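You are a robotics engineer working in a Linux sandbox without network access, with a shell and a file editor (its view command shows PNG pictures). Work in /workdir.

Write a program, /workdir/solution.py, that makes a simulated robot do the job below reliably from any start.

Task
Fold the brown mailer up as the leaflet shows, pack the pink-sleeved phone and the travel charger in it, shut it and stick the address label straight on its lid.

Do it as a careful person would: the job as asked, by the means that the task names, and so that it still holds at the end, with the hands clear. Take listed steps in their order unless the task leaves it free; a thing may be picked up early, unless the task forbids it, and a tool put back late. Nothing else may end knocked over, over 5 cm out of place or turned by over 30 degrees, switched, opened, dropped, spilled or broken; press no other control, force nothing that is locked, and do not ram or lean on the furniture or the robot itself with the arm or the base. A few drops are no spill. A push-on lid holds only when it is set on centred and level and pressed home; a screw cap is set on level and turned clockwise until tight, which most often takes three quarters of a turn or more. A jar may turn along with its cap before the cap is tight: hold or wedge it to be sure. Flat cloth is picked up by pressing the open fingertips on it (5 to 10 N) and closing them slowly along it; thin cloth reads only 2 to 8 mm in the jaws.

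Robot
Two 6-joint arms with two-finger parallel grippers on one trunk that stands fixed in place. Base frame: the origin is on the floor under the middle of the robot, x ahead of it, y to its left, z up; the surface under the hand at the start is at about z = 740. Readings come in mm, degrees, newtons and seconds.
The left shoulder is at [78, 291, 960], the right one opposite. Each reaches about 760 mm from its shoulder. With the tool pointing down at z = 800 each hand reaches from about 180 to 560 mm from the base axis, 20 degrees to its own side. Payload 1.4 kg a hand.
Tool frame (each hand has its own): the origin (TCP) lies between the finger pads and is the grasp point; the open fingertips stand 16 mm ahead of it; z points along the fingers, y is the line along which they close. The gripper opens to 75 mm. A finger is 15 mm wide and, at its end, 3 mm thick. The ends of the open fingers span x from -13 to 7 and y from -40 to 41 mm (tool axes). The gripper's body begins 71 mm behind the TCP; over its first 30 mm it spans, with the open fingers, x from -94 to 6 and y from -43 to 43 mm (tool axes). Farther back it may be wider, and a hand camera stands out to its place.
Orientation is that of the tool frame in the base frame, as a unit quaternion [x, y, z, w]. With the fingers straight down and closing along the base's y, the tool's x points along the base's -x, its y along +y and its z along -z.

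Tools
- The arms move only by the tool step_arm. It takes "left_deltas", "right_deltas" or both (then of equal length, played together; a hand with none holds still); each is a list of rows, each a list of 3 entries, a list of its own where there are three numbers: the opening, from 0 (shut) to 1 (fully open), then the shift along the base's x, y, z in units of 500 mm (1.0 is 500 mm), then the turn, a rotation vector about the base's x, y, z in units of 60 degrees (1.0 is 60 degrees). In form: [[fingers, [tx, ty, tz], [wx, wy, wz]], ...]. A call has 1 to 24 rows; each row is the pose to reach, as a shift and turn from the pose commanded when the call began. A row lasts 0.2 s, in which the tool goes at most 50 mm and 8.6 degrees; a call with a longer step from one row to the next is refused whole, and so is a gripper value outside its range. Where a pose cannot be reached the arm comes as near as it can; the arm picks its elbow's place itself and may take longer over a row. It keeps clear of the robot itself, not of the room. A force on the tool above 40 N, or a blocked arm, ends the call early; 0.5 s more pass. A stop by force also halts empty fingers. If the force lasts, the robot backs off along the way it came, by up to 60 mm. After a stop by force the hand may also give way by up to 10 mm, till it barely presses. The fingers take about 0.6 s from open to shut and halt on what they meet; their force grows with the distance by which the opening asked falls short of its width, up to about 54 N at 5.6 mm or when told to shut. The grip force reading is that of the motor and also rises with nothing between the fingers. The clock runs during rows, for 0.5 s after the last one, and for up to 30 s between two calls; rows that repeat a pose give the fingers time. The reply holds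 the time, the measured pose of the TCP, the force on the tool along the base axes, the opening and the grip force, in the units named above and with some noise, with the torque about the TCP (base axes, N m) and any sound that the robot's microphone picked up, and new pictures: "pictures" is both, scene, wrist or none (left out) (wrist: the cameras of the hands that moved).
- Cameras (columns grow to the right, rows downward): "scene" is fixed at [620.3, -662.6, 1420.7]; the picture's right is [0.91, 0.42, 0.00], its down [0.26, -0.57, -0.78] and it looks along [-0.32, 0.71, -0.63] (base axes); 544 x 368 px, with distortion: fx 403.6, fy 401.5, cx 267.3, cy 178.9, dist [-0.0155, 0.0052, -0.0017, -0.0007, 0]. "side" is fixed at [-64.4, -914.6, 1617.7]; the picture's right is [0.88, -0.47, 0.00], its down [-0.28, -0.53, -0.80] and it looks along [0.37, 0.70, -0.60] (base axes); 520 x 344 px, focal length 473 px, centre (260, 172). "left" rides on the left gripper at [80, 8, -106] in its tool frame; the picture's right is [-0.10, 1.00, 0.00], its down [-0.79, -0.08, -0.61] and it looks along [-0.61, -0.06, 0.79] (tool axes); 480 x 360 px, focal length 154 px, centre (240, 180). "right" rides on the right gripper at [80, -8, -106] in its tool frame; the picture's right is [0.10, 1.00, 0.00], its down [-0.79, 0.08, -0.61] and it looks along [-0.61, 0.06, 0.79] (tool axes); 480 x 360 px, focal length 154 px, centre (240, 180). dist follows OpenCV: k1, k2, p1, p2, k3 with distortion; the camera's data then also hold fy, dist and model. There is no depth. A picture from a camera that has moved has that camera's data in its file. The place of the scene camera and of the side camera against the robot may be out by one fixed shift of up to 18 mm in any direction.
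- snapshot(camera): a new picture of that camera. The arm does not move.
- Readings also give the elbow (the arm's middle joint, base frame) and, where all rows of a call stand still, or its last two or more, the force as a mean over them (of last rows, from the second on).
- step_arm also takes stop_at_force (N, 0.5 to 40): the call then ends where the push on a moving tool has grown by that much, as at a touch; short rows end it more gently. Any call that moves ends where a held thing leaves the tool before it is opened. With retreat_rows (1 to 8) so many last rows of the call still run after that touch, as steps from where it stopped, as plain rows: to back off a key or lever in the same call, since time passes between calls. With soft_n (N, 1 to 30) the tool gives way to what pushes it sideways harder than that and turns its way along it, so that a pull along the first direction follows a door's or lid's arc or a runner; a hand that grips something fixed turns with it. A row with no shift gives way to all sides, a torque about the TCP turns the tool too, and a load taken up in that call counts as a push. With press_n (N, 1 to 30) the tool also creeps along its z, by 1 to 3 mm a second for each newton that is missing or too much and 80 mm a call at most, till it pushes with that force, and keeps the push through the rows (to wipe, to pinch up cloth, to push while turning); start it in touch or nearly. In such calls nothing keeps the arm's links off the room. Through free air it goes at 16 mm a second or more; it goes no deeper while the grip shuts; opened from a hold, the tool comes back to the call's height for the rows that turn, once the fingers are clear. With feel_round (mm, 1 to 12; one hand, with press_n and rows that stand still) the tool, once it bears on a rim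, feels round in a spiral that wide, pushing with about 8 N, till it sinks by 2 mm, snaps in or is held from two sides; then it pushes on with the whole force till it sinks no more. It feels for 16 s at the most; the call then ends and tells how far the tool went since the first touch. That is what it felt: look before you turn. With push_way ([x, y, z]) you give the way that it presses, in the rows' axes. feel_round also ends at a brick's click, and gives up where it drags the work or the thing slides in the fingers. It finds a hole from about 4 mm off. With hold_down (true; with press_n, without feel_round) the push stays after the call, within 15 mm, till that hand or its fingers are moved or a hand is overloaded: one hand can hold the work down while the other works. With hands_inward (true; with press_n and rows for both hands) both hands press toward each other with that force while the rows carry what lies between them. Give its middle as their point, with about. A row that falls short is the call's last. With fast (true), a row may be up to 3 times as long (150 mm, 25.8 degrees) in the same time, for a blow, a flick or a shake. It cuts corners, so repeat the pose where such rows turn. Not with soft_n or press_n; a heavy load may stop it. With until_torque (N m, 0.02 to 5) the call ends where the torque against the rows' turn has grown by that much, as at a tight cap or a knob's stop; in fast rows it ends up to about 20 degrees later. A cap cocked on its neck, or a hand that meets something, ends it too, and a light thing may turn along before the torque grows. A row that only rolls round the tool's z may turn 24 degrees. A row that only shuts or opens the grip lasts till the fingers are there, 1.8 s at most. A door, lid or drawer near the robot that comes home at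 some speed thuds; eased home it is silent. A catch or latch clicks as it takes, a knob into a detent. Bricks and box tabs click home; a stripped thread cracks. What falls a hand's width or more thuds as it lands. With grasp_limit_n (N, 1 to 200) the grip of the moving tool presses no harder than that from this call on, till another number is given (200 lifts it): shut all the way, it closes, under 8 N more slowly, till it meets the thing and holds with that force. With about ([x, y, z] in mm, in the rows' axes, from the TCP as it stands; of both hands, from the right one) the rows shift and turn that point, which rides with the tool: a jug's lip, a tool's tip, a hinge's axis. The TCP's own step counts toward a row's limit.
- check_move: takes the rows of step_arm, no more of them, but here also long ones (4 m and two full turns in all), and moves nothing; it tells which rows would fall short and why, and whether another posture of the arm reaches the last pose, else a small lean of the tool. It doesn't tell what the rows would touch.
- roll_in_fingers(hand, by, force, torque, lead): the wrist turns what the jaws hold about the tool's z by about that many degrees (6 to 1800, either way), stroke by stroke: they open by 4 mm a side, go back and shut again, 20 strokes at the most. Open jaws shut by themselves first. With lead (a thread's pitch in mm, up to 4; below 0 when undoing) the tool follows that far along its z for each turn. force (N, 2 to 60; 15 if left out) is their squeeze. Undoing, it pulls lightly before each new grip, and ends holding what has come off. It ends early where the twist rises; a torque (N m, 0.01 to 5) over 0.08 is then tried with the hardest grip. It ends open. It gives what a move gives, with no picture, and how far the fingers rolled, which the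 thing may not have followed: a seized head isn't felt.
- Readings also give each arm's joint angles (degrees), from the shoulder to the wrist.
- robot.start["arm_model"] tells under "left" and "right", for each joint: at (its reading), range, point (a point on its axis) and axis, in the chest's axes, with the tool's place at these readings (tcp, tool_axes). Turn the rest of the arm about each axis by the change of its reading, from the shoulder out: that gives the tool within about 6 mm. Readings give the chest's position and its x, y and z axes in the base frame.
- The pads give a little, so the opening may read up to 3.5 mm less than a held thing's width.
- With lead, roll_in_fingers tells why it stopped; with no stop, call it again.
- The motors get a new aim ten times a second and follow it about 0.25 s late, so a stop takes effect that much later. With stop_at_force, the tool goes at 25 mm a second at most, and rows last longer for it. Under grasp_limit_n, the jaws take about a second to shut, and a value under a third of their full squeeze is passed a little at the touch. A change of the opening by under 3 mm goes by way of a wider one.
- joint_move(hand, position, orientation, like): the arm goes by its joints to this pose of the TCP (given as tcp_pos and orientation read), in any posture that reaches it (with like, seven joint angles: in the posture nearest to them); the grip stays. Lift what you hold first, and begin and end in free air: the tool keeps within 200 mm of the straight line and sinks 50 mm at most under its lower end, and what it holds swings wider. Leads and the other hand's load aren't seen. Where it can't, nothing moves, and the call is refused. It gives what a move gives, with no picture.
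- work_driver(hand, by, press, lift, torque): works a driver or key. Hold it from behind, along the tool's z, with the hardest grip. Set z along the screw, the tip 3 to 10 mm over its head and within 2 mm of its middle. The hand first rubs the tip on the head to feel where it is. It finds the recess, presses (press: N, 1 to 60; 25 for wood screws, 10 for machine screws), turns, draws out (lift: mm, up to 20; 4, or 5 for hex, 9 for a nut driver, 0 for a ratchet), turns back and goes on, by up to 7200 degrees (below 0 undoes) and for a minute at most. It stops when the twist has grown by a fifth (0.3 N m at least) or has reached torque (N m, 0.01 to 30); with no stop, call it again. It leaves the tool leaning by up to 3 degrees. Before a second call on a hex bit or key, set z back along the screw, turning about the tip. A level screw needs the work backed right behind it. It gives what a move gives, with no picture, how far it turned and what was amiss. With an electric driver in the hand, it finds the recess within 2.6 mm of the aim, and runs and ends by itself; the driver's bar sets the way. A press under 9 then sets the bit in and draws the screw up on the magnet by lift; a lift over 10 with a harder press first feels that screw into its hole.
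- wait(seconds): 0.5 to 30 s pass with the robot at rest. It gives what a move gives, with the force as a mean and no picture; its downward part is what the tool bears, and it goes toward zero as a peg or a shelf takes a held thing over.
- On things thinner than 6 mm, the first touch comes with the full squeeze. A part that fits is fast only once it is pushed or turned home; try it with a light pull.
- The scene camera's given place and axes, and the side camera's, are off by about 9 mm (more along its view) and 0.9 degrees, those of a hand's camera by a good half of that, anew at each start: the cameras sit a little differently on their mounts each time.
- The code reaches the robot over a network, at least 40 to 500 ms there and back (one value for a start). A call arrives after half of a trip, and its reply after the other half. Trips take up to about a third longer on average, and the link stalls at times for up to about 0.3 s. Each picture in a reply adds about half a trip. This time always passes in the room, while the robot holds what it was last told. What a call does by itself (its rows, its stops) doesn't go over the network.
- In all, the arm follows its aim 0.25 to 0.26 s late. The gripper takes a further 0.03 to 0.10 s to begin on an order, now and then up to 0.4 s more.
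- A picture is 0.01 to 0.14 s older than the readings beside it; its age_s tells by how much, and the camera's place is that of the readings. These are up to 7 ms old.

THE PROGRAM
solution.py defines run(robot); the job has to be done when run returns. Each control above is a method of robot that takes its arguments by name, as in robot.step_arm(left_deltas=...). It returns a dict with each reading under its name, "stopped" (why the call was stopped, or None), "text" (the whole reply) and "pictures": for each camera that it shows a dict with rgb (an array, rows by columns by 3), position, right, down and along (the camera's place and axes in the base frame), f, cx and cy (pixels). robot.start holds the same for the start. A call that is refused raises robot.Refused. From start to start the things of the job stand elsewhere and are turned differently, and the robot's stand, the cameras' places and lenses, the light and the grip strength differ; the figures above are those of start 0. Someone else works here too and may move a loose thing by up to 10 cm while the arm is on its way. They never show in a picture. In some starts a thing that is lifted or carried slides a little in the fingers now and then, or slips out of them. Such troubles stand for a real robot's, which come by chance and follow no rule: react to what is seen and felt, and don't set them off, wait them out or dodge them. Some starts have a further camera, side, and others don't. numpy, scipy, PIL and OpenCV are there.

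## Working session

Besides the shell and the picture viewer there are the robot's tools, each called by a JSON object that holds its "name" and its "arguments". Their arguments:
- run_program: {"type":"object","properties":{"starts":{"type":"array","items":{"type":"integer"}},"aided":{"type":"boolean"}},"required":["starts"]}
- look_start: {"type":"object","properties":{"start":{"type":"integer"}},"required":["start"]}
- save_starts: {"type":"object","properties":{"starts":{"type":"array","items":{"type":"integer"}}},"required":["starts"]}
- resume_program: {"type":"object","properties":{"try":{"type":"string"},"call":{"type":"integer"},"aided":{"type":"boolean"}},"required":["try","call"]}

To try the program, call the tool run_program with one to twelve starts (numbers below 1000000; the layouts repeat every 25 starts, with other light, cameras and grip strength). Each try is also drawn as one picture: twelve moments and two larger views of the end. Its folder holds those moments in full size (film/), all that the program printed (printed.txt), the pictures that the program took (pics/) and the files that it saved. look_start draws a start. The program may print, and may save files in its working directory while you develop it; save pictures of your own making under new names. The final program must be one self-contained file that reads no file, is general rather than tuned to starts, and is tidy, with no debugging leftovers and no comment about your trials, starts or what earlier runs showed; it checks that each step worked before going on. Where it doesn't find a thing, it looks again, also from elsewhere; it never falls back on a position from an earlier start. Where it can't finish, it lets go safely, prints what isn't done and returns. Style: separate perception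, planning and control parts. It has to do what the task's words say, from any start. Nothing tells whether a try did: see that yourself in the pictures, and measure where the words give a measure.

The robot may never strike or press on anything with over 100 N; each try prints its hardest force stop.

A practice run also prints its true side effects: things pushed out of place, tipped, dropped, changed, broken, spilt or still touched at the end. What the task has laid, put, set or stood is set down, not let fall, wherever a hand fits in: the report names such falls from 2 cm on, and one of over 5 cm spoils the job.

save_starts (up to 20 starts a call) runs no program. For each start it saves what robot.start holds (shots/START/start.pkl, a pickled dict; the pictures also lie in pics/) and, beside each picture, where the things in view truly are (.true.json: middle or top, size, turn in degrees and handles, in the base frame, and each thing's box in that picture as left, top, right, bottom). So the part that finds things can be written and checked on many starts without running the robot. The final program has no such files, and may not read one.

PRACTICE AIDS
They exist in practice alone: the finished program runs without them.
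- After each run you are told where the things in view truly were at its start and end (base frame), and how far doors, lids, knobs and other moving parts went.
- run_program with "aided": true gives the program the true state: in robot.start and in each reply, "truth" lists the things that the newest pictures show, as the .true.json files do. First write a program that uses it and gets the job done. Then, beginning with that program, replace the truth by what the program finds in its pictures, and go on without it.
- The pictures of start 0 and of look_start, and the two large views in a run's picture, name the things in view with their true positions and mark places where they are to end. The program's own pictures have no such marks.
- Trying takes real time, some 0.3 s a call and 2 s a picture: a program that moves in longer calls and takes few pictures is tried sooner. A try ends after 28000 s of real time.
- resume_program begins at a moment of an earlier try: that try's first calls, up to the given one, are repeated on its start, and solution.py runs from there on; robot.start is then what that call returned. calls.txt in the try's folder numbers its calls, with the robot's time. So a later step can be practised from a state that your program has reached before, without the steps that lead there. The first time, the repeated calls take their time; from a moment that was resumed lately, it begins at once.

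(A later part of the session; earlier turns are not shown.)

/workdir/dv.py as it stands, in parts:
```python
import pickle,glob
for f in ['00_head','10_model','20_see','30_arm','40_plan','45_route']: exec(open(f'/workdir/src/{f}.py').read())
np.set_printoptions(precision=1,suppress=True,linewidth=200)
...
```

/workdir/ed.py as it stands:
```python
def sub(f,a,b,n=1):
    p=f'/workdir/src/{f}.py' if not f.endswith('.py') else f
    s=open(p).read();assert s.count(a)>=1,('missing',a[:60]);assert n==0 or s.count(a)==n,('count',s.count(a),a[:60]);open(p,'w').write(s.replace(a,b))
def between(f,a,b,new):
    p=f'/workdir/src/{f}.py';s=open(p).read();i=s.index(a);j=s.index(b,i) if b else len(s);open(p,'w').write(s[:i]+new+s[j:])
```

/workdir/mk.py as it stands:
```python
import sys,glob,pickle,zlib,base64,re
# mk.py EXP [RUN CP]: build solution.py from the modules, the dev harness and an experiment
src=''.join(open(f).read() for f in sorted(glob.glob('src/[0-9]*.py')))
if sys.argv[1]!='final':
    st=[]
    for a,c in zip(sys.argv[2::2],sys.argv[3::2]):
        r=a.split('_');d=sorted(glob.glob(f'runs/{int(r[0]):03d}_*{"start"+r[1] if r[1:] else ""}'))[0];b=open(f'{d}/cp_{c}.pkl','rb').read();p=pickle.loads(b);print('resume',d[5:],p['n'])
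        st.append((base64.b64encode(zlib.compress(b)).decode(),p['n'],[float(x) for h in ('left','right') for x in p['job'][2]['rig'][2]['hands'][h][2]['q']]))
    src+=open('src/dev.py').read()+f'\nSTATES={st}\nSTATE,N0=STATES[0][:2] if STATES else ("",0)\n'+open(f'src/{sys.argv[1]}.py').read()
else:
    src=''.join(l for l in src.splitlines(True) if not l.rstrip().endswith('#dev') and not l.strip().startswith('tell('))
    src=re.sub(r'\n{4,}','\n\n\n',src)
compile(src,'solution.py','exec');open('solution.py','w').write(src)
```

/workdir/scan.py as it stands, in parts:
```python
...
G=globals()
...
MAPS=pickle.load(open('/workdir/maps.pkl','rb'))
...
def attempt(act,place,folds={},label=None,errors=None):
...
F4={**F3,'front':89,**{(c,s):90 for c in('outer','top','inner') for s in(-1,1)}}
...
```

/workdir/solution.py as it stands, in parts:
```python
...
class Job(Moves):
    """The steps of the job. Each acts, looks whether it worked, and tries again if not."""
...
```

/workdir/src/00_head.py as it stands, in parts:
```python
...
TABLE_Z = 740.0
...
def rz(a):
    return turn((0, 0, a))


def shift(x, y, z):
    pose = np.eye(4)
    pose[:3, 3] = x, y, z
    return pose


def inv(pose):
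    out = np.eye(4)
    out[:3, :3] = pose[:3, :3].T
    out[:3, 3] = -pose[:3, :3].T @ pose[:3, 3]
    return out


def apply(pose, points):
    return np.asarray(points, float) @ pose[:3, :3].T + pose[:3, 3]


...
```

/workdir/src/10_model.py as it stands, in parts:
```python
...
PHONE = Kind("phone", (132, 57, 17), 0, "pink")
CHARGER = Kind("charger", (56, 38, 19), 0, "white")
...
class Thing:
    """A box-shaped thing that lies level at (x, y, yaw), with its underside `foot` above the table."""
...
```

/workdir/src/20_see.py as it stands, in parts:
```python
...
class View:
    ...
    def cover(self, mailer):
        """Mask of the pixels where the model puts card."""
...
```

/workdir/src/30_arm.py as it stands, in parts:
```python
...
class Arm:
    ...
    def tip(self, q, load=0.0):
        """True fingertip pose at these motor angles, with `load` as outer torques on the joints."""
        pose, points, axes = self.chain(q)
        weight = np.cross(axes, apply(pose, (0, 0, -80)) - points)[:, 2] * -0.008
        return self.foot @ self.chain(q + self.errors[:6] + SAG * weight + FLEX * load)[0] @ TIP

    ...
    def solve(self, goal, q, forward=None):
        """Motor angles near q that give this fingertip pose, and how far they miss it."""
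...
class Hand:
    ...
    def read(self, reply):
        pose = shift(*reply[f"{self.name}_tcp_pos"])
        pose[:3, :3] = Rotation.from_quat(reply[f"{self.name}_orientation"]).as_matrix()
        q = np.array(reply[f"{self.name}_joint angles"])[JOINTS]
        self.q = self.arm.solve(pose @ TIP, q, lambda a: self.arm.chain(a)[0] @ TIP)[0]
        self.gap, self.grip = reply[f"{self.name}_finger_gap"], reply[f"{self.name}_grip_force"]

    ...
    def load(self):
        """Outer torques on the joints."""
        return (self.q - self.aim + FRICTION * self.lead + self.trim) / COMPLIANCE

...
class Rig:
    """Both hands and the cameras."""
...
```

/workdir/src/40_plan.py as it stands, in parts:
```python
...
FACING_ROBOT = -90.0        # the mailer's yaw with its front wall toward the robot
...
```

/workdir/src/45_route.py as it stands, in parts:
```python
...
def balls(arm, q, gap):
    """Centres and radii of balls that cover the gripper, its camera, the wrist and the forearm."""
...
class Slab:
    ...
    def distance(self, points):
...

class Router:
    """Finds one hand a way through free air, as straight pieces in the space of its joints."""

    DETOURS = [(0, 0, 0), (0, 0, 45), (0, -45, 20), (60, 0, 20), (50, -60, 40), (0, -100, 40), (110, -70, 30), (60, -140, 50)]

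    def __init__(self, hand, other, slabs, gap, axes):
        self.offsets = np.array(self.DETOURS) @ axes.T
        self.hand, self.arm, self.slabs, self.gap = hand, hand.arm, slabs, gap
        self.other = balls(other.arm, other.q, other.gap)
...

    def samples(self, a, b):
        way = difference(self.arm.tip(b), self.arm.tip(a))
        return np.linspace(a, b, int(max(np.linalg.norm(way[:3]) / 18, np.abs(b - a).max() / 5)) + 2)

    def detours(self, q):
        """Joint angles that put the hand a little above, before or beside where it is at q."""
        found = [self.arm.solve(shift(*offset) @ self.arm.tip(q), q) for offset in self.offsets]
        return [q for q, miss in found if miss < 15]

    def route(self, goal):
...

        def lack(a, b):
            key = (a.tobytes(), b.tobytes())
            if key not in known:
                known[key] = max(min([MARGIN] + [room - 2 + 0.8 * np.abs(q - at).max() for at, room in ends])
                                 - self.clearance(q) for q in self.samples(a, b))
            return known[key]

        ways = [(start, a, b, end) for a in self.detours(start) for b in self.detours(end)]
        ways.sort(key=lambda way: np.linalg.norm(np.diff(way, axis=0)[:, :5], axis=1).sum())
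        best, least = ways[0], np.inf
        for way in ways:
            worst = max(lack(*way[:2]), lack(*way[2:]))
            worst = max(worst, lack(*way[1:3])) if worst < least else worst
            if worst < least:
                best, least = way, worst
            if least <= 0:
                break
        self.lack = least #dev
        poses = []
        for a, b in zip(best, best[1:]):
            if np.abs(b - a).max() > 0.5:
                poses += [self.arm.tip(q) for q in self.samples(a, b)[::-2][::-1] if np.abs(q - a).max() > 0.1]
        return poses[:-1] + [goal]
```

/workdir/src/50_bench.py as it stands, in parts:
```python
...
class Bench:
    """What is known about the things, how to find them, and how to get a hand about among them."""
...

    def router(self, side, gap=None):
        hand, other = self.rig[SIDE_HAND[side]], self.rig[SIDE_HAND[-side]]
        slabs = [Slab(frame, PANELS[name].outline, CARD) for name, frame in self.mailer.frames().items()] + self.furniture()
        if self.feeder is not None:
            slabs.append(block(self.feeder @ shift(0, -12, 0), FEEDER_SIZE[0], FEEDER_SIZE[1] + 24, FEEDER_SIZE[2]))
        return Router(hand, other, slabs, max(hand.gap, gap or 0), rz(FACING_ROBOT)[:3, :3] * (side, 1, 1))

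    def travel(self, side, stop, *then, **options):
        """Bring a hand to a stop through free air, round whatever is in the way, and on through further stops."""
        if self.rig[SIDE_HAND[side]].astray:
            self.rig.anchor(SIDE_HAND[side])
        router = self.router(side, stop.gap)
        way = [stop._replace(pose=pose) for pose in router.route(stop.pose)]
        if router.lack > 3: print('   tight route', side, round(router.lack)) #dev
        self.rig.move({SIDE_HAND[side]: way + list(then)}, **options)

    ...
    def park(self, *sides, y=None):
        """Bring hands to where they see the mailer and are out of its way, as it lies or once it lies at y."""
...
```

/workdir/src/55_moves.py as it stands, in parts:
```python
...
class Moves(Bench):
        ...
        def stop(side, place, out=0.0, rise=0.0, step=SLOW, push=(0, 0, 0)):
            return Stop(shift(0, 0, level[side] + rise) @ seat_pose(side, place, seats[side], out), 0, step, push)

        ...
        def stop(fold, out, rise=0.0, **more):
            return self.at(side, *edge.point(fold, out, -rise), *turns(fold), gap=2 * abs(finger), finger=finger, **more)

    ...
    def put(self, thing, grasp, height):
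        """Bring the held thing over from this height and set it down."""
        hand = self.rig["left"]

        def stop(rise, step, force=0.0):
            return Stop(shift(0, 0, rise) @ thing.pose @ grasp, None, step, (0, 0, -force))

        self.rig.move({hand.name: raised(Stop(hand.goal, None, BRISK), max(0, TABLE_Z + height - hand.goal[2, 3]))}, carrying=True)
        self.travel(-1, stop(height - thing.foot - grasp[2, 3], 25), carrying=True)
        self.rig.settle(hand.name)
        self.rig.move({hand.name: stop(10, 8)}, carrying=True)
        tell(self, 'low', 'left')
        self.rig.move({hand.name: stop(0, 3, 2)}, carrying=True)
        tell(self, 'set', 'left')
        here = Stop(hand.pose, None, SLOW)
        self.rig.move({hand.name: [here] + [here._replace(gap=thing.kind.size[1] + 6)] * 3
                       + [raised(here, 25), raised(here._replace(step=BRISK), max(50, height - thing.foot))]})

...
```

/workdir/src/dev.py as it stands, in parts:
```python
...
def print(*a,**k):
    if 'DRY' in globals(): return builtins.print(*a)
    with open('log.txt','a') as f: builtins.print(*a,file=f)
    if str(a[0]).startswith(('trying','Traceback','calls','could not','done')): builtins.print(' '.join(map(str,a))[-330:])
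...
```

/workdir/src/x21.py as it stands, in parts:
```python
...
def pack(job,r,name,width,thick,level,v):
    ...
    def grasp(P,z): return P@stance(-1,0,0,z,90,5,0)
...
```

```bash
cd /workdir && grep -B2 -A2 "tight route -1 [12][0-9]" runs/089_start*/log.txt runs/082_start*/log.txt | cut -c1-200; python3 - <<'E'
import pickle,numpy as np
np.set_printoptions(precision=0,suppress=True,linewidth=200)
L=pickle.load(open('runs/089_start36/log.pkl','rb'))
for e in L:
    o=e['o']
    if 412<=e['n']<=428 and 'left_tcp_pos' in o:
        print(e['n'],e['f'][:4],e['tag'],np.array(o['left_tcp_pos']),np.array(o['left_joint angles']),round(o['left_finger_gap']),[(np.array(t['centre']),t.get('yaw',t.get('now'))) for t in o.get('truth') or [] if t['name'] in ('brown mailer','pink-sleeved phone')])
E
cat t72.py; cat dry.py
```

```text
runs/089_start26/log.txt-   again phone [0.6 0.2 0.8] 79 0.99 0.99
runs/089_start26/log.txt-grip l[-220.1 206.2 4.9] e[-2.2 0.1 -1.1] F[0.3 -0.3 0.5] g56 | 396,19,741 -65 t0 
runs/089_start26/log.txt:   tight route -1 11
runs/089_start26/log.txt-low l[-1. -1. 17.3] e[-1. 0. -1.7] F[0.2 -0.1 0.4] g56 | 
runs/089_start26/log.txt-set l[-2.3 -0.9 8. ] e[-2.3 0.1 -1. ] F[0.1 -0.1 -1.4] g56 | 
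--
runs/089_start28/log.txt-   again phone [0.8 1.7 0.2] 80 1.0 1.0
runs/089_start28/log.txt-grip l[-391.6 250.6 3.4] e[-0. -0.6 -2.6] F[0.2 -0.3 0.8] g57 | 404,14,741 -65 t0 
runs/089_start28/log.txt:   tight route -1 18
runs/089_start28/log.txt-low l[-3.3 -3.4 15.8] e[-3.3 -2.4 -3.2] F[0. 0.3 1. ] g57 | 411,8,741 -69 t0 
runs/089_start28/log.txt-set l[-6.9 -6. 6.2] e[-6.9 -5. -2.8] F[0.4 0.5 -1.3] g57 | 
--
runs/089_start29/log.txt-   again charger [ 2.9  0.  -1.7] 80 1.0 1.0
runs/089_start29/log.txt-grip l[-216.1 278.6 6.3] e[-2.1 -0.8 -1.7] F[0.2 -0.2 0.6] g37 | 
runs/089_start29/log.txt:   tight route -1 16
runs/089_start29/log.txt-low l[4.1 0.6 39.3] e[4.1 1.6 1.3] F[-0.2 -0.2 -0.6] g37 | 
runs/089_start29/log.txt-set l[2. -0.1 26.4] e[2. 0.9 -1.6] F[-0.1 -0.2 -1.6] g37 | 
--
runs/089_start36/log.txt-   again phone [-0.  -0.8 -0.1] 76 0.95 0.95
runs/089_start36/log.txt-grip l[-497.7 205.7 3.3] e[0.9 -0.9 -2.7] F[-0.1 0. 1.2] g56 | 399,21,741 -65 t0 
runs/089_start36/log.txt:   tight route -1 20
runs/089_start36/log.txt-low l[0.7 -1.6 19.6] e[0.7 -0.6 0.6] F[-0.4 0.1 0.3] g56 | 342,-93,744 -52 t10 bw=91 lid=3
runs/089_start36/log.txt-set l[-0.5 -3.1 4. ] e[-0.5 -2.1 -5. ] F[-0.3 0.1 -0.1] g56 | 337,-97,742 -53 t6 
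--
runs/082_start40/log.txt-   again charger [2.5 1.9 0.5] 80 1.0 1.0
runs/082_start40/log.txt-grip l[-219.4 235.7 6.5] e[-0.2 -0.9 -1.5] F[0. -0. 0.8] g37 | 
runs/082_start40/log.txt:   tight route -1 13
runs/082_start40/log.txt-low l[-1.3 0.3 36. ] e[-1.3 1.3 -2. ] F[-0.1 -0.3 0.9] g37 | 
runs/082_start40/log.txt-set l[-5.7 -2.7 25.4] e[-5.7 -1.7 -2.6] F[0.5 0.1 -1.3] g37 | 
413 step carried [376. 563. 787.] [-43.  45.   0.  86.  46.  94.  45.] 75 [(array([399.,  21., 741.]), -65.0), (array([378., 561., 749.]), -92.0)]
414 step carried [378. 565. 787.] [-43.  45.   0.  86.  46.  94.  45.] 75 [(array([399.,  21., 741.]), -65.0), (array([378., 561., 749.]), -92.0)]
415 step carried [376. 565. 786.] [-43.  45.   0.  86.  46.  94.  45.] 75 [(array([399.,  21., 741.]), -65.0), (array([378., 561., 749.]), -92.0)]
416 step carried [376. 563. 787.] [-42.  45.   0.  86.  46.  94.  46.] 75 [(array([399.,  21., 741.]), -65.0), (array([378., 561., 749.]), -92.0)]
417 step carried [376. 563. 761.] [-43.  48.   0.  87.  42.  94.  46.] 56 [(array([399.,  21., 741.]), -65.0), (array([376., 561., 749.]), -91.0)]
418 step grip [377. 562. 791.] [-42.  45.   0.  86.  47.  94.  46.] 56 [(array([399.,  21., 741.]), -65.0), (array([376., 561., 778.]), -91.0)]
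419 step grip [378. 562. 849.] [-42.  40.   0.  80.  58.  94.  46.] 56 [(array([399.,  21., 741.]), -65.0), (array([377., 562., 836.]), -91.0)]
420 step grip [343. 170. 896.] [ 25.  18.   0. 103.  56.  89.  -2.] 56 [(array([379.,  -6., 741.]), -50.0), (array([341., 171., 885.]), 154.0)]
421 step grip [397.  21. 850.] [ 41.  48.   0.  66.  62.  86. -25.] 56 [(array([345., -76., 755.]), -24.0), (array([395.,  21., 837.]), 115.0)]
422 step grip [398.  21. 851.] [ 41.  48.   0.  66.  62.  87. -24.] 56 [(array([356., -85., 747.]), -46.0), (array([396.,  23., 838.]), 115.0)]
423 step grip [400.  20. 855.] [ 41.  48.   0.  66.  63.  87. -24.] 56 [(array([356., -85., 747.]), -46.0), (array([399.,  22., 842.]), 115.0)]
424 step grip [399.  20. 852.] [ 41.  47.   0.  66.  62.  87. -24.] 56 [(array([356., -85., 747.]), -46.0), (array([397.,  22., 840.]), 115.0)]
425 step grip [398.  20. 778.] [ 41.  53.   0.  74.  49.  87. -24.] 56 [(array([342., -93., 744.]), -52.0), (array([397.,  22., 765.]), 115.0)]
426 step low [396.  20. 762.] [ 41.  54.   0.  75.  47.  87. -24.] 56 [(array([337., -97., 742.]), -53.0), (array([395.,  23., 750.]), 115.0)]
427 step set [399.  20. 857.] [ 41.  47.   0.  66.  63.  87. -24.] 63 [(array([ 287., -194.,   58.]), -128.0), (array([395.,  23., 749.]), 115.0)]
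428 wait set [399.  20. 857.] [ 41.  47.   0.  66.  63.  87. -24.] 63 [(array([ 287., -194.,   58.]), -128.0), (array([395.,  23., 749.]), 115.0)]
# planning dry run per layout: first slide (with parking) and packing; prints the least room to the left wall
exec(open('scan.py').read())
print0=print
def left_edge(edge,room):
    rows=(GRID[:,0,0]>edge+40)&(GRID[:,0,0]<edge+140)
    return np.median(GRID[0,::-1,1][(room[rows]>0)[:,::-1].argmax(1)])
G['print']=lambda *a,**k:None
Bench.inspect=lambda s,*a:s.park(-1,1);Job.look_again=lambda *a:True;Bench.search=lambda s,k,*a:s.things[k];Rig.look=lambda *a:None
_m=Rig.move
def mv(self,paths,**o):
    for name,s in paths.items():
        if name=='left' and JOB.table:
            H=self[name]
            for q,g in H.rows([s] if isinstance(s,Stop) else s)[0][::2]:
                c,r=balls(H.arm,q,g);REC['wall']=min(REC['wall'],JOB.table.left-(c[:,1]+r).max())
    _m(self,paths,**o)
    if sys._getframe(1).f_code.co_name=='pick' and self['left'].gap==0: self['left'].gap=sys._getframe(1).f_locals['thing'].kind.size[1]
Rig.move=mv
_p=Moves.put
def put(self,thing,grasp,h): OUT.append('%s%s'%(thing.kind.name[0],thing.place));_p(self,thing,grasp,h)
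Moves.put=put
Moves.shove=lambda self,cage,places:setattr(self.mailer,'place',np.array([*places[-1][:2],wrap(places[-1][2])]))
for s in map(int,sys.argv[1:] or range(25)):
    edge,room,blank,goods=MAPS[s];OUT=[];REC['wall']=999
    def act(job):
        T=object.__new__(Table);T.edge,T.room,T.left=edge,room.astype(np.float32),left_edge(edge,room);job.table=T
        job.things={k:Thing(k,goods[k.name]) for k in (PHONE,CHARGER,LABEL)}
        job.bring('front');OUT.append('|');job.mailer=Mailer(stations(T,job.feeder)['packing'],F4);job.pack()
    r=attempt(act,blank,{},goods['label'])
    print0(s,'left %.0f wall %.0f'%(JOB.table.left,REC['wall']),*OUT,r,flush=True)
# dry.py: kinematic dry run of solution.py's experiment (no robot); prints joint margins (-v all) and clearances (-cN: below N mm)
import sys,numpy as np
sys.modules['sol']=type(sys)('sol')
G=sys.modules['sol'].__dict__;exec(compile(open('/workdir/solution.py').read(),'solution.py','exec'),G)
globals().update({k:v for k,v in G.items() if not k.startswith('__')})
LV=np.array([(0,-7,4,3),(20,-28,4,5.5),(45,-50,4,11),(55,-70,5,22),(62,-100,6,24),(75,-100,6,24)],float)
def _finger():
    P=[]
    for z in np.r_[np.arange(0,55,3.),55,58,62,68,75]:
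        x0,x1,t=[np.interp(z,LV[:,0],LV[:,k]) for k in (1,2,3)]
        P+=[(x,y,-z) for x in np.linspace(x0,x1,int((x1-x0)/6)+2) for y in (0,t)]
    return np.array(P)
FP=_finger();_g=lambda *r:np.stack(np.meshgrid(*r),-1).reshape(-1,3)
BODY=_g(np.linspace(-100,3,16),np.linspace(-43,43,12),[-84,-100,-116.]);CAM=np.vstack([_g(*[[-12,0,12.]]*3)+(83,0,-135),_g(np.arange(-20,80,8.),[0],[-135])])
def tube(a,b,r):
    w=unit(b-a);e=unit(np.cross(w,(.3,.5,.8)));f=np.cross(w,e);t=np.arange(0,360,20)
    return np.vstack([a+s*(b-a)+k*r*(np.outer(cosd(t),e)+np.outer(sind(t),f)) for s in np.linspace(0,1,int(np.linalg.norm(b-a)/12)+2) for k in ((1,.5) if s in(0,1) else (1,))])
def cloud(arm,q,gap):
    T=arm.tip(q);p,P,A=arm.chain(q);P=apply(T@inv(p@TIP),P)
    F=np.vstack([(FP+(0,gap/2,0))*(1,s,1) for s in(-1,1)]);hub=apply(T,(-48.5,0,-184))
    return dict(tip=apply(T,F[F[:,2]>-8]),fin=apply(T,F[(F[:,2]<=-8)&(F[:,2]>-50)]),car=apply(T,F[F[:,2]<=-50]),body=apply(T,BODY),cam=apply(T,CAM),
      j6=tube(apply(T,(-48.5,0,-100)),apply(T,(-48.5,0,-200)),31),j5=tube(hub,hub+95*unit(P[4]-hub),29),arm=np.vstack([tube(P[4],P[3],33),tube(P[3],P[2],33)]))
HULL={n:cv2.convexHull(p.outline[:,:2].astype(np.float32))[:,0].astype(float) for n,p in PANELS.items()}
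def dist(P,name,frame,far=40):
    L=apply(inv(frame),P);L=L[np.abs(L[:,2])<far]
    if not len(L): return far
    h=HULL[name];e=np.roll(h,-1,0)-h;w=L[:,None,:2]-h
    d=np.linalg.norm(w-np.clip((w*e).sum(-1)/(e*e).sum(-1),0,1)[...,None]*e,axis=-1).min(1)
    d[(e[:,0]*w[...,1]-e[:,1]*w[...,0]>=0).all(1)]=0
    return np.hypot(d,np.maximum(np.abs(L[:,2])-1.5,0)).min()
nm=lambda n:n if isinstance(n,str) else n[0]+'LR'[n[1]>0]
def clearance(C,mailer,show,ignore=()):
    out={}
    for n,f in mailer.frames().items():
        if nm(n) in ignore or n in ignore or n[0] in ignore: continue
        for k,P in C.items():
            if k=='tip' or (k=='fin' and abs(f[2,2])>.99 and f[2,3]<745): continue
            d=dist(P,n,f)
            if d<show: out[k+'/'+nm(n)]=d
    for k,P in C.items():
        if k not in('tip','fin') and P[:,2].min()-TABLE_Z<show: out[k+'/table']=P[:,2].min()-TABLE_Z
    return out
class Fake:
    truth={};n=0;log=[{}];tag='';all=False
    def angles(s): return ''
    def snapshot(s,**k): pass
    def wait(s,**k): pass
    def box(s): return job.mailer.place.copy()
SHOW=([float(a[2:]) for a in sys.argv if a.startswith('-c')]+[0])[0]
def fr_width(): return sys._getframe(2).f_locals['thing'].kind.size[1]
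def dmove(self,paths,**o):
    import traceback;from scipy.spatial import cKDTree
    fr=traceback.extract_stack()[-2];where=f'{fr.name}:{fr.lineno}'
    for name,s in paths.items():
        H=self[name];rows,end=H.rows([s] if isinstance(s,Stop) else s)
        A=np.array([a for a,_ in rows]);m=np.minimum(A-H.arm.limits[0],H.arm.limits[1]-A).min(0)
        step=np.abs(np.diff(np.vstack([H.aim,A]),axis=0)).max()
        if m.min()<4 or step>20 or '-v' in sys.argv: print('   ',where,name,len(rows),'q',A[-1],'margin',m.min().round(1),m.argmin(),'step',step.round())
        if SHOW:
            O=self[HANDS[1-HANDS.index(name)]];T=cKDTree(np.vstack(list(cloud(O.arm,O.arm.solve(O.goal,O.plan)[0],O.opening).values())));res={}
            keep=H.push,H.aim;H.push=np.zeros(3);H.aim=H.arm.solve(H.goal,H.plan)[0];free=H.rows([x._replace(push=(0,0,0)) for x in ([s] if isinstance(s,Stop) else s)])[0];H.push,H.aim=keep
            for i,(q,gap) in enumerate(free):
                C=cloud(H.arm,q,gap);c=clearance(C,job.mailer,SHOW,getattr(job,'ignore',()))
                for k,P in C.items():
                    d=T.query(P)[0].min()
                    if d<SHOW+5: c[k+'/OTHER']=d
                if C['cam'][:,0].mean()<205 and C['cam'][:,2].mean()<880: c['camx']=C['cam'][:,0].mean()
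                for k,d in c.items():
                    if d<res.get(k,(1e9,))[0]: res[k]=(d,i)
            if res: print('  ',where,name[0],len(free),' '.join(f'{k}:{d:.0f}@{i}' for k,(d,i) in sorted(res.items(),key=lambda x:x[1])[:7]))
        H.goal,H.push,H.plan,H.lead=end;H.q=H.plan.copy();H.aim,H.opening=rows[-1];H.gap=H.opening
        if fr.name=='pick' and H.gap==0: H.gap=fr_width()
Rig.move=dmove;Rig.settle=lambda *a,**k:None
Bench.inspect=lambda s,*a:s.park(-1,1);Job.look_again=lambda *a:True;Bench.search=lambda s,k,*a:s.things[k];Rig.anchor=lambda s,n:setattr(s[n],'astray',False);G['shows']=lambda *a:False;Job.label_on_lid=lambda s:(20,0,0);Rig.look=lambda *a:None
G['checkpoint']=lambda *a:None;G['DRY']=True
if '-t' not in sys.argv: G['tell']=lambda job,tag,*a,**k:None
job=restore(Fake());job.rig.robot.log=[{'o':{}}]
if __name__=='__main__':
    try: experiment(job,job.rig.robot);print('dry ok')
    except Trouble as e:
        import traceback;print([f'{f.name}:{f.lineno}' for f in traceback.extract_tb(e.__traceback__)],e,[H.plan for H in job.rig.hands.values()])
```

```bash
cd /workdir && cat scan.py && cat > /tmp/e.py <<'E'
from ed import *
between('45_route','class Router:','    def samples','''def cover(kind, grasp):
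    """Centres and radii of balls, in the fingertips' frame, that cover a thing held in this grasp."""
    length, width, height = kind.size
    centres = [(x, y, height / 2) for x in np.linspace(8 - length / 2, length / 2 - 8, 7) for y in (8 - width / 2, width / 2 - 8)]
    return apply(inv(grasp), centres), np.full(len(centres), 14.0)


class Router:
    """Finds one hand, and the load in it, a way through free air, as straight pieces in the space of its joints."""

    DETOURS = [(0, 0, 0), (0, 0, 45), (0, -45, 20), (60, 0, 20), (50, -60, 40), (0, -100, 40), (110, -70, 30), (60, -140, 50)]

    def __init__(self, hand, other, slabs, gap, axes, load=None):
        self.offsets = np.array(self.DETOURS) @ axes.T
        self.hand, self.arm, self.slabs, self.gap, self.load = hand, hand.arm, slabs, gap, load
        self.other = balls(other.arm, other.q, other.gap)

    def clearance(self, q):
        centres, radii = balls(self.arm, q, self.gap)
        if self.load:
            centres, radii = np.vstack([centres, apply(self.arm.tip(q), self.load[0])]), np.r_[radii, self.load[1]]
        gaps = [slab.distance(centres) for slab in self.slabs] + [centres[:, 2] - TABLE_Z - 20]
        gaps.append((np.linalg.norm(centres[:, None] - self.other[0], axis=-1) - self.other[1]).min(1) - 10)
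        return float(np.min(np.array(gaps) - radii))

''')
between('45_route','        ways = [(start, a, b, end)','        self.lack','''        def ways():
            leaving, arriving = self.detours(start), self.detours(end)
            yield from sorted(((start, a, b, end) for a in leaving for b in arriving), key=length)
            if least > 3:
                passing = [q for share in (0.4, 0.7) for q in self.detours(start + share * (end - start))[2:]]
                yield from sorted(((start, a, q, b, end) for a in leaving for q in passing for b in arriving), key=length)

        def length(way):
            return np.linalg.norm(np.diff(way, axis=0)[:, :5], axis=1).sum()

        best, least = None, np.inf
        for way in ways():
            worst = -np.inf
            for k in (0, -2, *range(len(way) - 3, 0, -1)):
                worst = max(worst, lack(way[k], way[k + 1])) if worst < least else worst
            if worst < least:
                best, least = way, worst
            if least <= 0:
                break
''')
sub('50_bench','def router(self, side, gap=None):','def router(self, side, gap, load):')
sub('50_bench','rz(FACING_ROBOT)[:3, :3] * (side, 1, 1))','rz(FACING_ROBOT)[:3, :3] * (side, 1, 1), load)')
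sub('50_bench','def travel(self, side, stop, *then, **options):','def travel(self, side, stop, *then, load=None):')
sub('50_bench','self.router(side, stop.gap)','self.router(side, stop.gap, load)')
sub('50_bench','way + list(then)}, **options)','way + list(then)}, carrying=load is not None)')
sub('55_moves','grasp[2, 3], 25), carrying=True)','grasp[2, 3], 25), load=cover(thing.kind, grasp))')
E
python3 /tmp/e.py && python3 mk.py x31 089_36 4
```

```text
# scan.py: kinematic scans of composite moves (exec it)
import sys,glob,pickle,numpy as np
G=globals()
for f in sorted(glob.glob('/workdir/src/[0-9]*.py')): exec(compile(open(f).read().replace("if router.lack > 3: print('   tight route', side, round(router.lack))","REC['lack']=max(REC['lack'],router.lack)"),f,'exec'))
np.set_printoptions(precision=0,suppress=True,linewidth=200)
tell=lambda *a,**k:None
START=pickle.load(open('/workdir/shots/2/start.pkl','rb'))
MAPS=pickle.load(open('/workdir/maps.pkl','rb'))
class FR:
    start=START
REC={}
def dmove(self,paths,**o):
    for name,s in paths.items():
        H=self[name];rows,end=H.rows([s] if isinstance(s,Stop) else s);A=np.array([a for a,_ in rows])
        m=np.minimum(A-H.arm.limits[0],H.arm.limits[1]-A);m[:,2]-=10
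        if m.min()<REC['margin'][0]: REC['margin']=(m.min(),name[0]+str(m.min(0).argmin()),sys._getframe(1).f_code.co_name,sys._getframe(1).f_lineno)
        O=self[HANDS[1-HANDS.index(name)]];oc,orr=balls(O.arm,O.plan,O.opening)
        for q,g in rows[::2]:
            c,r=balls(H.arm,q,g);fn=sys._getframe(1).f_code.co_name
            d=(ROBOT_STAND.distance(c)-r).min()
            if d<REC['stand'][0]: REC['stand']=(d,fn)
            if JOB.feeder is not None and fn not in('peel_label',):
                d=(block(JOB.feeder@shift(0,-6,0),FEEDER_SIZE[0],FEEDER_SIZE[1]+12,75).distance(c)-r).min()
                if d<REC['feeder'][0]: REC['feeder']=(d,fn)
        REC['rows']+=len(rows)
        H.goal,H.push,H.plan,H.lead=end;H.q=H.plan.copy();H.aim,H.opening=rows[-1];H.gap=H.opening
    REC['calls']+=1
Rig.anchor=lambda self,n:setattr(self[n],'astray',False)
Rig.move=dmove;Rig.settle=lambda *a,**k:None
def attempt(act,place,folds={},label=None,errors=None):
    global JOB
    REC.update(margin=(99,),stand=(99,),feeder=(99,),lack=0,rows=0,calls=0)
    JOB=job=Job(FR);job.mailer=Mailer(place,folds)
    for h in HANDS:
        H=job.rig[h]
        if errors is not None: H.arm.set_errors(errors[h]);H.forget_aim()
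    if label is not None: job.note_feeder(Thing(LABEL,label))
    try:
        job.park(-1,1);REC.update(lack=0);act(job)
    except Trouble as e:
        import traceback;return 'FAIL '+' '.join(f'{f.name}:{f.lineno}' for f in traceback.extract_tb(e.__traceback__)[2:-2])+' '+str(e)[4:9]
    f=lambda t:' '.join(f'{x:.0f}' if isinstance(x,float) else str(x) for x in t)
    return f"m[{f(REC['margin'])}] "+' '.join(f"{k}[{f(REC[k])}]" for k in('stand','feeder') if REC[k][0]<25)+(f" lack {REC['lack']:.0f}" if REC['lack']>3 else '')
F1={'front':85,('front_ear',-1):-14,('front_ear',1):-14}
F2={**F1,'back':85,('back_ear',-1):-7,('back_ear',1):-7}
F3={**F2,**{(w+'_ear',s):90 for w in('front','back') for s in(-1,1)}}
F4={**F3,'front':89,**{(c,s):90 for c in('outer','top','inner') for s in(-1,1)}}
F5={**F4,('wing',1):92,('wing',-1):92}
F6={**F5,'back':90,'lid':90,'tuck':90}
def ears(j):
    for w,s in (('front',-1),('front',1),('back',1),('back',-1)): j.fold_ear(s,w)
STEPS={'front':(lambda j:j.raise_front(-1),{}),'frontR':(lambda j:j.raise_front(1),{}),'back':(lambda j:j.raise_back(-1),F1),'backR':(lambda j:j.raise_back(1),F1),'ears':(ears,F2),
 'sideR':(lambda j:(j.roll_side(1),j.press_home(1,-8)),F3),'sideL':(lambda j:(j.roll_side(-1),j.press_home(-1,-8)),F3),
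 'wings':(lambda j:(j.fold_wing(1),j.fold_wing(-1)),F4),'lid':(lambda j:(j.crank_tuck(1),j.shut_lid(-1)),F5)}
def scan(step,places,label=None):
    for p in places: print(step,p,attempt(STEPS[step][0],p,STEPS[step][1],label),flush=True)
def record(act,folds,place=(380,0,-90)):
    "stops of a composite move in the mailer's frame, per hand"
    global JOB
    S={h:[] for h in HANDS};B=inv(on_table(*place));keep=Rig.move,Bench.travel,Bench.park,Moves.push_round
    def mv(self,paths,**o):
        f=sys._getframe(1)
        while f.f_code.co_name in('tr','pr','<genexpr>'): f=f.f_back
        for n,s in paths.items():
            H=self[n]
            for x in ([s] if isinstance(s,Stop) else s):
                S[n].append((B@x.pose,B[:3,:3]@np.array(x.push,float),x.gap if x.gap is not None else H.opening,f.f_code.co_name));H.goal=x.pose;H.opening=H.gap=S[n][-1][2]
    def tr(self,side,stop,*then,**o): mv(self.rig,{SIDE_HAND[side]:[stop,*then]})
    Rig.move,Bench.travel,Bench.park=mv,tr,lambda *a:None;pp=Hand.pose;Hand.pose=property(lambda s:s.goal)
    JOB=job=Job(FR);job.mailer=Mailer(place,folds)
    try: act(job)
    finally: Rig.move,Bench.travel,Bench.park,Moves.push_round=keep;Hand.pose=pp
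    for h in HANDS:
        out=[]
        for s in S[h]:
            if not out or np.abs(difference(s[0],out[-1][0])/(18,18,18,7,7,7)).max()>1 or np.abs(s[1]-out[-1][1]).max()>3: out.append(s)
        S[h]=out
    return S
ARMS={h:Arm(h,START) for h in HANDS}
SEED={h:np.array(START[h+'_joint angles'])[JOINTS] for h in HANDS}
def judge(S,place,feeder=None):
    B=on_table(*place);best=(99,'');st=99;fd=99
    for h in HANDS:
        A=ARMS[h];q=SEED[h]
        for P,F,g,fn in S[h]:
            q,miss=A.reach(B@P,q)
            if miss>1: return -9,h[0]+'x'+fn[:3],st,fd
            aim=q+(COMPLIANCE+FLEX)*(A.levers(q)@(B[:3,:3]@F));m=np.minimum(aim-A.limits[0],A.limits[1]-aim)
            if m.min()<best[0]: best=(m.min(),h[0]+str(m.argmin())+fn[:3])
            c,r=balls(A,q,g);st=min(st,(ROBOT_STAND.distance(c)-r).min())
            if feeder is not None: fd=min(fd,(feeder.distance(c)-r).min())
    return (*best,st,fd)
def table(S,xs,ys,yaws):
    for w in yaws:
        print('yaw',w,' y=',ys)
        for x in xs:
            R=[judge(S,(x,y,w)) for y in ys]
            print(f'  {x}',' '.join(f'{m:3.0f}{t:5}'+(f's{s:<3.0f}' if s<15 and m>-9 else '    ') for m,t,s,_ in R),flush=True)
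resume 089_start36 397
```

```bash
cd /workdir && cat > t76.py <<'E'
# packing dry run from random places: lack of each carry
exec(open('scan.py').read());import time
print0=print;G['print']=lambda *a,**k:None
Bench.inspect=lambda s,*a:s.park(-1,1);Job.look_again=lambda *a:True;Bench.search=lambda s,k,*a:s.things[k];Rig.look=lambda *a:None
_m=Rig.move
def mv(self,paths,**o):
    _m(self,paths,**o)
    if sys._getframe(1).f_code.co_name=='pick' and self['left'].gap==0: self['left'].gap=sys._getframe(1).f_locals['thing'].kind.size[1]
Rig.move=mv
_r=Router.route
def route(s,goal):
    t=time.time();o=_r(s,goal)
    if s.load or s.lack>3: OUT.append('%s%.0f(%.1fs)'%('L' if s.load else 'e',s.lack,time.time()-t))
    return o
Router.route=route
rng=np.random.default_rng(int(sys.argv[1]))
edge,room,blank,goods=MAPS[2]
for i in range(int(sys.argv[2])):
    OUT=[]
    P=[(rng.uniform(290,520),rng.uniform(260,570),rng.uniform(-180,180)) for k in range(2)]
    if i==0: P=[(378,561,-92),(479,459,45)]
    def act(job):
        T=object.__new__(Table);T.edge,T.room,T.left=edge,room.astype(np.float32),700;job.table=T
        job.things={k:Thing(k,p) for k,p in zip((PHONE,CHARGER),P)};job.pack()
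    r=attempt(act,(400+rng.normal()*4,20+rng.normal()*4,-65+rng.normal()*1.5),{**F4,'back':91},goods['label'])
    print0(np.array(P).ravel(),*OUT,r,flush=True)
E
(python3 t76.py 1 20 > o1 2>&1 &  python3 t76.py 2 20 > o2 2>&1; wait; cat o1 o2)
```

```text
[378 561 -92 479 459  45] L16(10.3s) L4(11.2s) m[15 l3 mv 7]  lack 16
[296. 494.  14. 366. 504. -71.] L0(13.2s) L-2(4.6s) m[8 l5 mv 7] stand[16 mv]
[337. 341.  90. 354. 410. 173.] L-2(3.1s) L-2(5.9s) m[13 l3 mv 7] 
[354. 310. 169. 409. 296.  44.] L-1(4.2s) L-2(4.0s) m[15 l3 mv 7] 
[299. 424. -15. 304. 459. 127.] L-1(8.1s) L-0(2.9s) m[15 l3 mv 7] stand[19 mv]
[407. 418.  91. 324. 514.  66.] L1(11.4s) L-2(11.1s) m[15 l3 mv 7] 
[334. 285. 128. 488. 532. -10.] L-2(2.3s) L13(10.4s) m[12 l3 mv 7]  lack 13
[456. 519. -79. 340. 458. 110.] L22(12.1s) L-2(6.9s) m[14 l5 mv 7]  lack 22
[496. 391.  32. 296. 469. 151.] L21(11.6s) L-2(3.8s) m[8 l5 mv 7] stand[9 mv] lack 21
[ 346.  498. -104.  481.  279.  117.] L9(11.8s) L-2(5.3s) m[15 l3 mv 7]  lack 9
[449. 315. -37. 291. 341. -28.] L9(9.9s) L-2(1.5s) m[15 l3 mv 7] stand[21 mv] lack 9
[457. 463. -25. 489. 456. 112.] L14(12.6s) L-2(11.5s) m[15 l3 mv 7]  lack 14
[519. 335. -88. 307. 340.  95.] L19(11.1s) L-2(1.8s) m[15 l3 mv 7]  lack 19
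[387. 466. -16. 425. 520.  82.] L6(13.5s) L-2(10.8s) m[15 l3 mv 7]  lack 6
[315. 323. -78. 362. 357.  28.] L-2(1.3s) L-0(4.2s) m[15 l3 mv 7] 
[ 465.  445.  150.  449.  415. -152.] L18(13.7s) L-2(12.2s) m[15 l3 mv 7]  lack 18
[ 406.  503.  -74.  467.  423. -126.] L4(13.1s) L-2(10.0s) m[15 l3 mv 7]  lack 4
[485. 299.  84. 333. 382. -97.] L0(11.8s) L-2(1.8s) m[11 l5 mv 7] 
[434. 475.   8. 361. 383. 159.] L17(12.9s) L-2(4.0s) m[15 l3 mv 7]  lack 17
[ 373.  459.  -43.  378.  416. -174.] L-2(11.6s) L-2(6.2s) m[15 l3 mv 7] 
[378 561 -92 479 459  45] L16(10.3s) L4(10.7s) m[15 l3 mv 7]  lack 16
[ 441.  434. -126.  390.  467.  -28.] L9(11.4s) L-2(6.3s) m[15 l3 mv 7]  lack 9
[380. 318. -55. 408. 536.  99.] L-2(4.8s) L3(11.2s) m[15 l3 mv 7] 
[ 450.  293. -142.  336.  534.   65.] L1(9.6s) L-2(10.0s) m[15 l3 mv 7] 
[409. 444. 130. 391. 537.  41.] L-2(12.1s) L-2(12.0s) m[15 l5 mv 7] 
[ 368.  422. -102.  313.  272.   73.] L2(11.0s) L-2(1.2s) m[15 l3 mv 7] 
[ 379.  562.   33.  466.  386. -109.] L20(10.0s) L-2(9.8s) m[15 l3 mv 7]  lack 20
[ 295.  518. -144.  394.  411.   43.] L4(13.0s) L-1(6.0s) m[15 l3 mv 7]  lack 4
[422. 451.   2. 512. 330.  68.] L9(10.9s) L-2(9.6s) m[15 l3 mv 7]  lack 9
[ 503.  503. -175.  358.  263.  118.] L28(12.1s) L-1(1.8s) m[9 l3 mv 7]  lack 28
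[ 363.  275.  -40.  374.  422. -178.] L-2(3.1s) L-2(5.9s) m[15 l3 mv 7] 
[ 360.  450.  -77.  499.  558. -159.] L-2(6.9s) L-1(0.2s) L2(4.5s) m[11 l5 mv 7] 
[305. 317. -16. 444. 540. 132.] L2(2.0s) L-2(11.2s) m[15 l3 mv 7] stand[24 mv]
[431. 287. -88. 433. 380. -19.] L-2(4.1s) L-0(5.1s) m[15 l3 mv 7] 
[ 472.  386.  171.  429.  560. -164.] L23(12.9s) L8(11.8s) m[15 l3 mv 7]  lack 23
[334. 430. -76. 314. 261. 146.] L-2(5.7s) L-2(1.1s) m[13 l5 mv 7] 
[ 397.  514. -138.  513.  553.  -92.] L11(12.5s) L-1(0.2s) L-2(9.9s) m[15 l3 mv 7]  lack 11
[310. 406.  32. 434. 475. 141.] L-1(8.2s) L-2(12.9s) m[6 l5 mv 7] 
[421. 558.  76. 460. 562. -84.] L26(10.0s) L9(9.9s) m[15 l3 mv 7]  lack 26
[ 440.  555. -125.  409.  470.   -2.] L26(10.1s) L-2(11.6s) m[13 l3 mv 7]  lack 26
```

```bash
cd /workdir && cat > /tmp/e.py <<'E'
from ed import *
sub('45_route','''(110, -70, 30), (60, -140, 50)]''','''(110, -70, 30), (60, -140, 50),
               (10, -25, 105), (10, -25, 155), (0, 0, 200)]''')
between('45_route','        def ways():','        best, least = None','''        arriving = self.detours(end)
        ways = [(start, a, b, end) for a in self.detours(start) for b in arriving]
        ways.sort(key=lambda way: np.linalg.norm(np.diff(way, axis=0)[:, :5], axis=1).sum())
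''')
between('45_route','        best, least = None','            if worst < least:\n                best','''        best, least = ways[0], np.inf
        for way in ways:
            worst = max(lack(*way[:2]), lack(*way[2:]))
            worst = max(worst, lack(*way[1:3])) if worst < least else worst
''')
E
python3 /tmp/e.py; (python3 t76.py 1 20 > o1 2>&1 &  python3 t76.py 2 20 > o2 2>&1; wait; cat o1 o2 | cut -c1-120)
```

```text
[378 561 -92 479 459  45] L25(7.4s) L14(10.1s) m[0 l3 mv 7]  lack 25
[296. 494.  14. 366. 504. -71.] L5(12.9s) L-2(9.4s) m[0 l3 mv 7] stand[16 mv] lack 5
[337. 341.  90. 354. 410. 173.] L-2(5.8s) L-0(8.4s) m[13 l3 mv 7] 
[354. 310. 169. 409. 296.  44.] L-1(6.1s) L-2(6.6s) m[15 l3 mv 7] 
[299. 424. -15. 304. 459. 127.] L-2(10.2s) L-0(3.9s) m[9 l3 mv 7] stand[19 mv]
[407. 418.  91. 324. 514.  66.] L9(13.3s) L3(9.4s) m[4 l3 mv 7]  lack 9
[334. 285. 128. 488. 532. -10.] L-2(2.7s) L26(11.7s) m[12 l3 mv 7]  lack 26
[456. 519. -79. 340. 458. 110.] L26(10.8s) L-2(9.5s) m[4 l5 mv 7]  lack 26
[496. 391.  32. 296. 469. 151.] L28(7.9s) L-2(5.0s) m[8 l5 mv 7] stand[9 mv] lack 28
[ 346.  498. -104.  481.  279.  117.] L13(8.3s) L-2(6.7s) m[6 l3 mv 7]  lack 13
[449. 315. -37. 291. 341. -28.] L18(7.3s) L-2(1.6s) m[8 l3 mv 7] stand[21 mv] lack 18
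[457. 463. -25. 489. 456. 112.] L26(11.2s) L13(9.1s) m[8 l3 mv 7]  lack 26
[519. 335. -88. 307. 340.  95.] L28(7.6s) L-2(2.6s) m[15 l3 mv 7]  lack 28
[387. 466. -16. 425. 520.  82.] L13(10.8s) L16(10.6s) m[4 l3 mv 7]  lack 16
[315. 323. -78. 362. 357.  28.] L-2(1.4s) L-2(6.4s) m[15 l3 mv 7] 
[ 465.  445.  150.  449.  415. -152.] L25(8.0s) L3(9.5s) m[0 l3 mv 7]  lack 25
[ 406.  503.  -74.  467.  423. -126.] L14(9.6s) L15(8.6s) m[0 l3 mv 7]  lack 15
[485. 299.  84. 333. 382. -97.] L11(10.9s) L-2(2.5s) m[11 l5 mv 7]  lack 11
[434. 475.   8. 361. 383. 159.] L26(9.9s) L-2(5.8s) m[11 l3 mv 7]  lack 26
[ 373.  459.  -43.  378.  416. -174.] L7(7.6s) L-2(9.2s) m[5 l3 mv 7]  lack 7
[378 561 -92 479 459  45] L25(6.1s) L14(10.8s) m[0 l3 mv 7]  lack 25
[ 441.  434. -126.  390.  467.  -28.] L24(10.7s) L-2(10.3s) m[12 l3 mv 7]  lack 24
[380. 318. -55. 408. 536.  99.] L-2(7.3s) L18(8.6s) m[9 l3 mv 7]  lack 18
[ 450.  293. -142.  336.  534.   65.] L12(9.2s) L6(8.7s) m[5 l3 mv 7]  lack 12
[409. 444. 130. 391. 537.  41.] L5(12.5s) L7(14.5s) m[0 l3 mv 7]  lack 7
[ 368.  422. -102.  313.  272.   73.] L8(13.3s) L-2(2.8s) m[7 l3 mv 7]  lack 8
[ 379.  562.   33.  466.  386. -109.] L24(11.0s) L4(10.5s) m[0 l3 mv 7]  lack 24
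[ 295.  518. -144.  394.  411.   43.] L10(11.4s) L-1(7.1s) m[0 l3 mv 7]  lack 10
[422. 451.   2. 512. 330.  68.] L20(9.4s) L12(8.1s) m[1 l3 mv 7]  lack 20
[ 503.  503. -175.  358.  263.  118.] L28(8.4s) L-1(2.0s) m[3 l3 mv 7]  lack 28
[ 363.  275.  -40.  374.  422. -178.] L-2(4.5s) L-2(9.9s) m[15 l3 mv 7] 
[ 360.  450.  -77.  499.  558. -159.] L-2(11.2s) L-1(0.2s) L2(8.0s) m[11 l5 mv 7] 
[305. 317. -16. 444. 540. 132.] L-2(3.4s) L12(8.6s) m[15 l3 mv 7] stand[24 mv] lack 12
[431. 287. -88. 433. 380. -19.] L-2(5.6s) L-0(7.0s) m[15 l3 mv 7] 
[ 472.  386.  171.  429.  560. -164.] L27(7.5s) L15(6.6s) m[1 l3 mv 7]  lack 27
[334. 430. -76. 314. 261. 146.] L-2(7.5s) L-2(1.4s) m[13 l5 mv 7] 
[ 397.  514. -138.  513.  553.  -92.] L19(10.5s) L-1(0.3s) L4(7.2s) m[0 l3 mv 7]  lack 19
[310. 406.  32. 434. 475. 141.] L-2(7.4s) L4(10.3s) m[6 l5 mv 7]  lack 4
[421. 558.  76. 460. 562. -84.] L28(6.1s) L27(5.2s) m[4 l3 mv 7]  lack 28
[ 440.  555. -125.  409.  470.   -2.] L29(6.6s) L4(9.7s) m[2 l3 mv 7]  lack 29
```

```bash
cd /workdir && cat > /tmp/e.py <<'E'
from ed import *
between('45_route','    DETOURS = [','        self.hand, self.arm','''    DETOURS = [[(0, 0, 0)], [(0, 0, 45)], [(0, -45, 20)], [(60, 0, 20)], [(50, -60, 40)], [(0, -100, 40)], [(110, -70, 30)],
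               [(60, -140, 50)], [(50, -80, 25), (170, -105, 35)], [(50, -80, 25), (150, -110, 35), (270, -90, 35)]]

    def __init__(self, hand, other, slabs, gap, axes, load=None):
        self.offsets = [np.array(detour) @ axes.T for detour in self.DETOURS]
''')
between('45_route','    def detours(self, q):','    def route(','''    def detours(self, q):
        """Short ways, in joint angles, that lead the hand up, forward or aside from where it is at q."""
        found = [[self.arm.solve(shift(*offset) @ self.arm.tip(q), q) for offset in offsets] for offsets in self.offsets]
        return [[q for q, _ in way] for way in found if max(miss for _, miss in way) < 15]

''')
between('45_route','        arriving = self.detours(end)','            if worst < least:\n                best','''        arriving = self.detours(end)
        ways = [(start, *a, *b[::-1], end) for a in self.detours(start) for b in arriving]
        ways.sort(key=lambda way: np.linalg.norm(np.diff(way, axis=0)[:, :5], axis=1).sum())
        best, least = ways[0], np.inf
        for way in ways:
            worst = -np.inf
            for piece in sorted(zip(way, way[1:]), key=lambda piece: np.abs(piece[1] - piece[0]).max()):
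                worst = max(worst, lack(*piece)) if worst < least else worst
''')
E
python3 /tmp/e.py; (python3 t76.py 1 20 > o1 2>&1 &  python3 t76.py 2 20 > o2 2>&1; wait; cat o1 o2 | cut -c1-120)
```

```text
[378 561 -92 479 459  45] L-2(4.5s) L-2(7.4s) m[15 l3 mv 7] 
[296. 494.  14. 366. 504. -71.] L-2(5.9s) L-2(3.7s) m[15 l3 mv 7] stand[16 mv]
[337. 341.  90. 354. 410. 173.] L-2(1.7s) L-2(3.3s) m[13 l3 mv 7] 
[354. 310. 169. 409. 296.  44.] L-2(1.9s) L-2(3.5s) m[15 l3 mv 7] 
[299. 424. -15. 304. 459. 127.] L-2(2.3s) L-2(3.3s) m[15 l3 mv 7] stand[19 mv]
[407. 418.  91. 324. 514.  66.] L-2(5.3s) L-2(5.2s) m[15 l3 mv 7] 
[334. 285. 128. 488. 532. -10.] L-2(1.2s) L-2(6.6s) m[12 l3 mv 7] 
[456. 519. -79. 340. 458. 110.] L-2(7.1s) L-2(4.2s) m[14 l5 mv 7] 
[496. 391.  32. 296. 469. 151.] L-2(6.8s) L-2(2.8s) m[8 l5 mv 7] stand[9 mv]
[ 346.  498. -104.  481.  279.  117.] L-2(3.9s) L-2(4.4s) m[15 l3 mv 7] 
[449. 315. -37. 291. 341. -28.] L-2(4.9s) L-2(1.1s) m[15 l3 mv 7] stand[21 mv]
[457. 463. -25. 489. 456. 112.] L-2(6.7s) L-2(5.2s) m[15 l3 mv 7] 
[519. 335. -88. 307. 340.  95.] L-2(6.5s) L-2(1.2s) m[15 l3 mv 7] 
[387. 466. -16. 425. 520.  82.] L-2(5.4s) L-2(5.1s) m[15 l3 mv 7] 
[315. 323. -78. 362. 357.  28.] L-2(1.1s) L-2(2.6s) m[15 l3 mv 7] 
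[ 465.  445.  150.  449.  415. -152.] L-2(7.4s) L-2(5.4s) m[15 l3 mv 7] 
[ 406.  503.  -74.  467.  423. -126.] L-2(5.9s) L-2(4.8s) m[15 l3 mv 7] 
[485. 299.  84. 333. 382. -97.] L-2(6.6s) L-2(1.9s) m[11 l5 mv 7] 
[434. 475.   8. 361. 383. 159.] L-2(7.0s) L-2(2.6s) m[15 l3 mv 7] 
[ 373.  459.  -43.  378.  416. -174.] L-2(5.2s) L-2(4.3s) m[15 l3 mv 7] 
[378 561 -92 479 459  45] L-2(4.6s) L-2(8.0s) m[15 l3 mv 7] 
[ 441.  434. -126.  390.  467.  -28.] L-2(6.2s) L-2(4.8s) m[15 l3 mv 7] 
[380. 318. -55. 408. 536.  99.] L-2(5.0s) L-2(5.4s) m[15 l3 mv 7] 
[ 450.  293. -142.  336.  534.   65.] L-2(5.7s) L-2(4.9s) m[15 l3 mv 7] 
[409. 444. 130. 391. 537.  41.] L-2(6.0s) L-2(8.6s) m[15 l5 mv 7] 
[ 368.  422. -102.  313.  272.   73.] L-2(6.8s) L-2(1.4s) m[15 l3 mv 7] 
[ 379.  562.   33.  466.  386. -109.] L-2(4.0s) L-2(5.0s) m[15 l3 mv 7] 
[ 295.  518. -144.  394.  411.   43.] L-2(3.2s) L-2(3.6s) m[15 l3 mv 7] 
[422. 451.   2. 512. 330.  68.] L-2(5.1s) L-2(5.3s) m[15 l3 mv 7] 
[ 503.  503. -175.  358.  263.  118.] L-2(6.3s) L-1(1.5s) m[9 l3 mv 7] 
[ 363.  275.  -40.  374.  422. -178.] L-2(2.4s) L-2(3.7s) m[15 l3 mv 7] 
[ 360.  450.  -77.  499.  558. -159.] L-2(2.8s) L-1(0.2s) L-2(3.9s) m[15 l3 mv 7] 
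[305. 317. -16. 444. 540. 132.] L-2(1.2s) L-2(5.0s) m[15 l3 mv 7] stand[24 mv]
[431. 287. -88. 433. 380. -19.] L-2(3.6s) L-2(4.4s) m[15 l3 mv 7] 
[ 472.  386.  171.  429.  560. -164.] L-2(6.9s) L-2(5.3s) m[15 l3 mv 7] 
[334. 430. -76. 314. 261. 146.] L-2(2.7s) L-2(1.0s) m[15 l3 mv 7] 
[ 397.  514. -138.  513.  553.  -92.] L-2(5.8s) L-1(0.3s) L-2(3.8s) m[15 l3 mv 7] 
[310. 406.  32. 434. 475. 141.] L-2(2.3s) L-2(5.5s) m[6 l5 mv 7] 
[421. 558.  76. 460. 562. -84.] L-2(3.9s) L-2(4.5s) m[15 l3 mv 7] 
[ 440.  555. -125.  409.  470.   -2.] L-2(4.6s) L-2(6.9s) m[13 l3 mv 7] 
```

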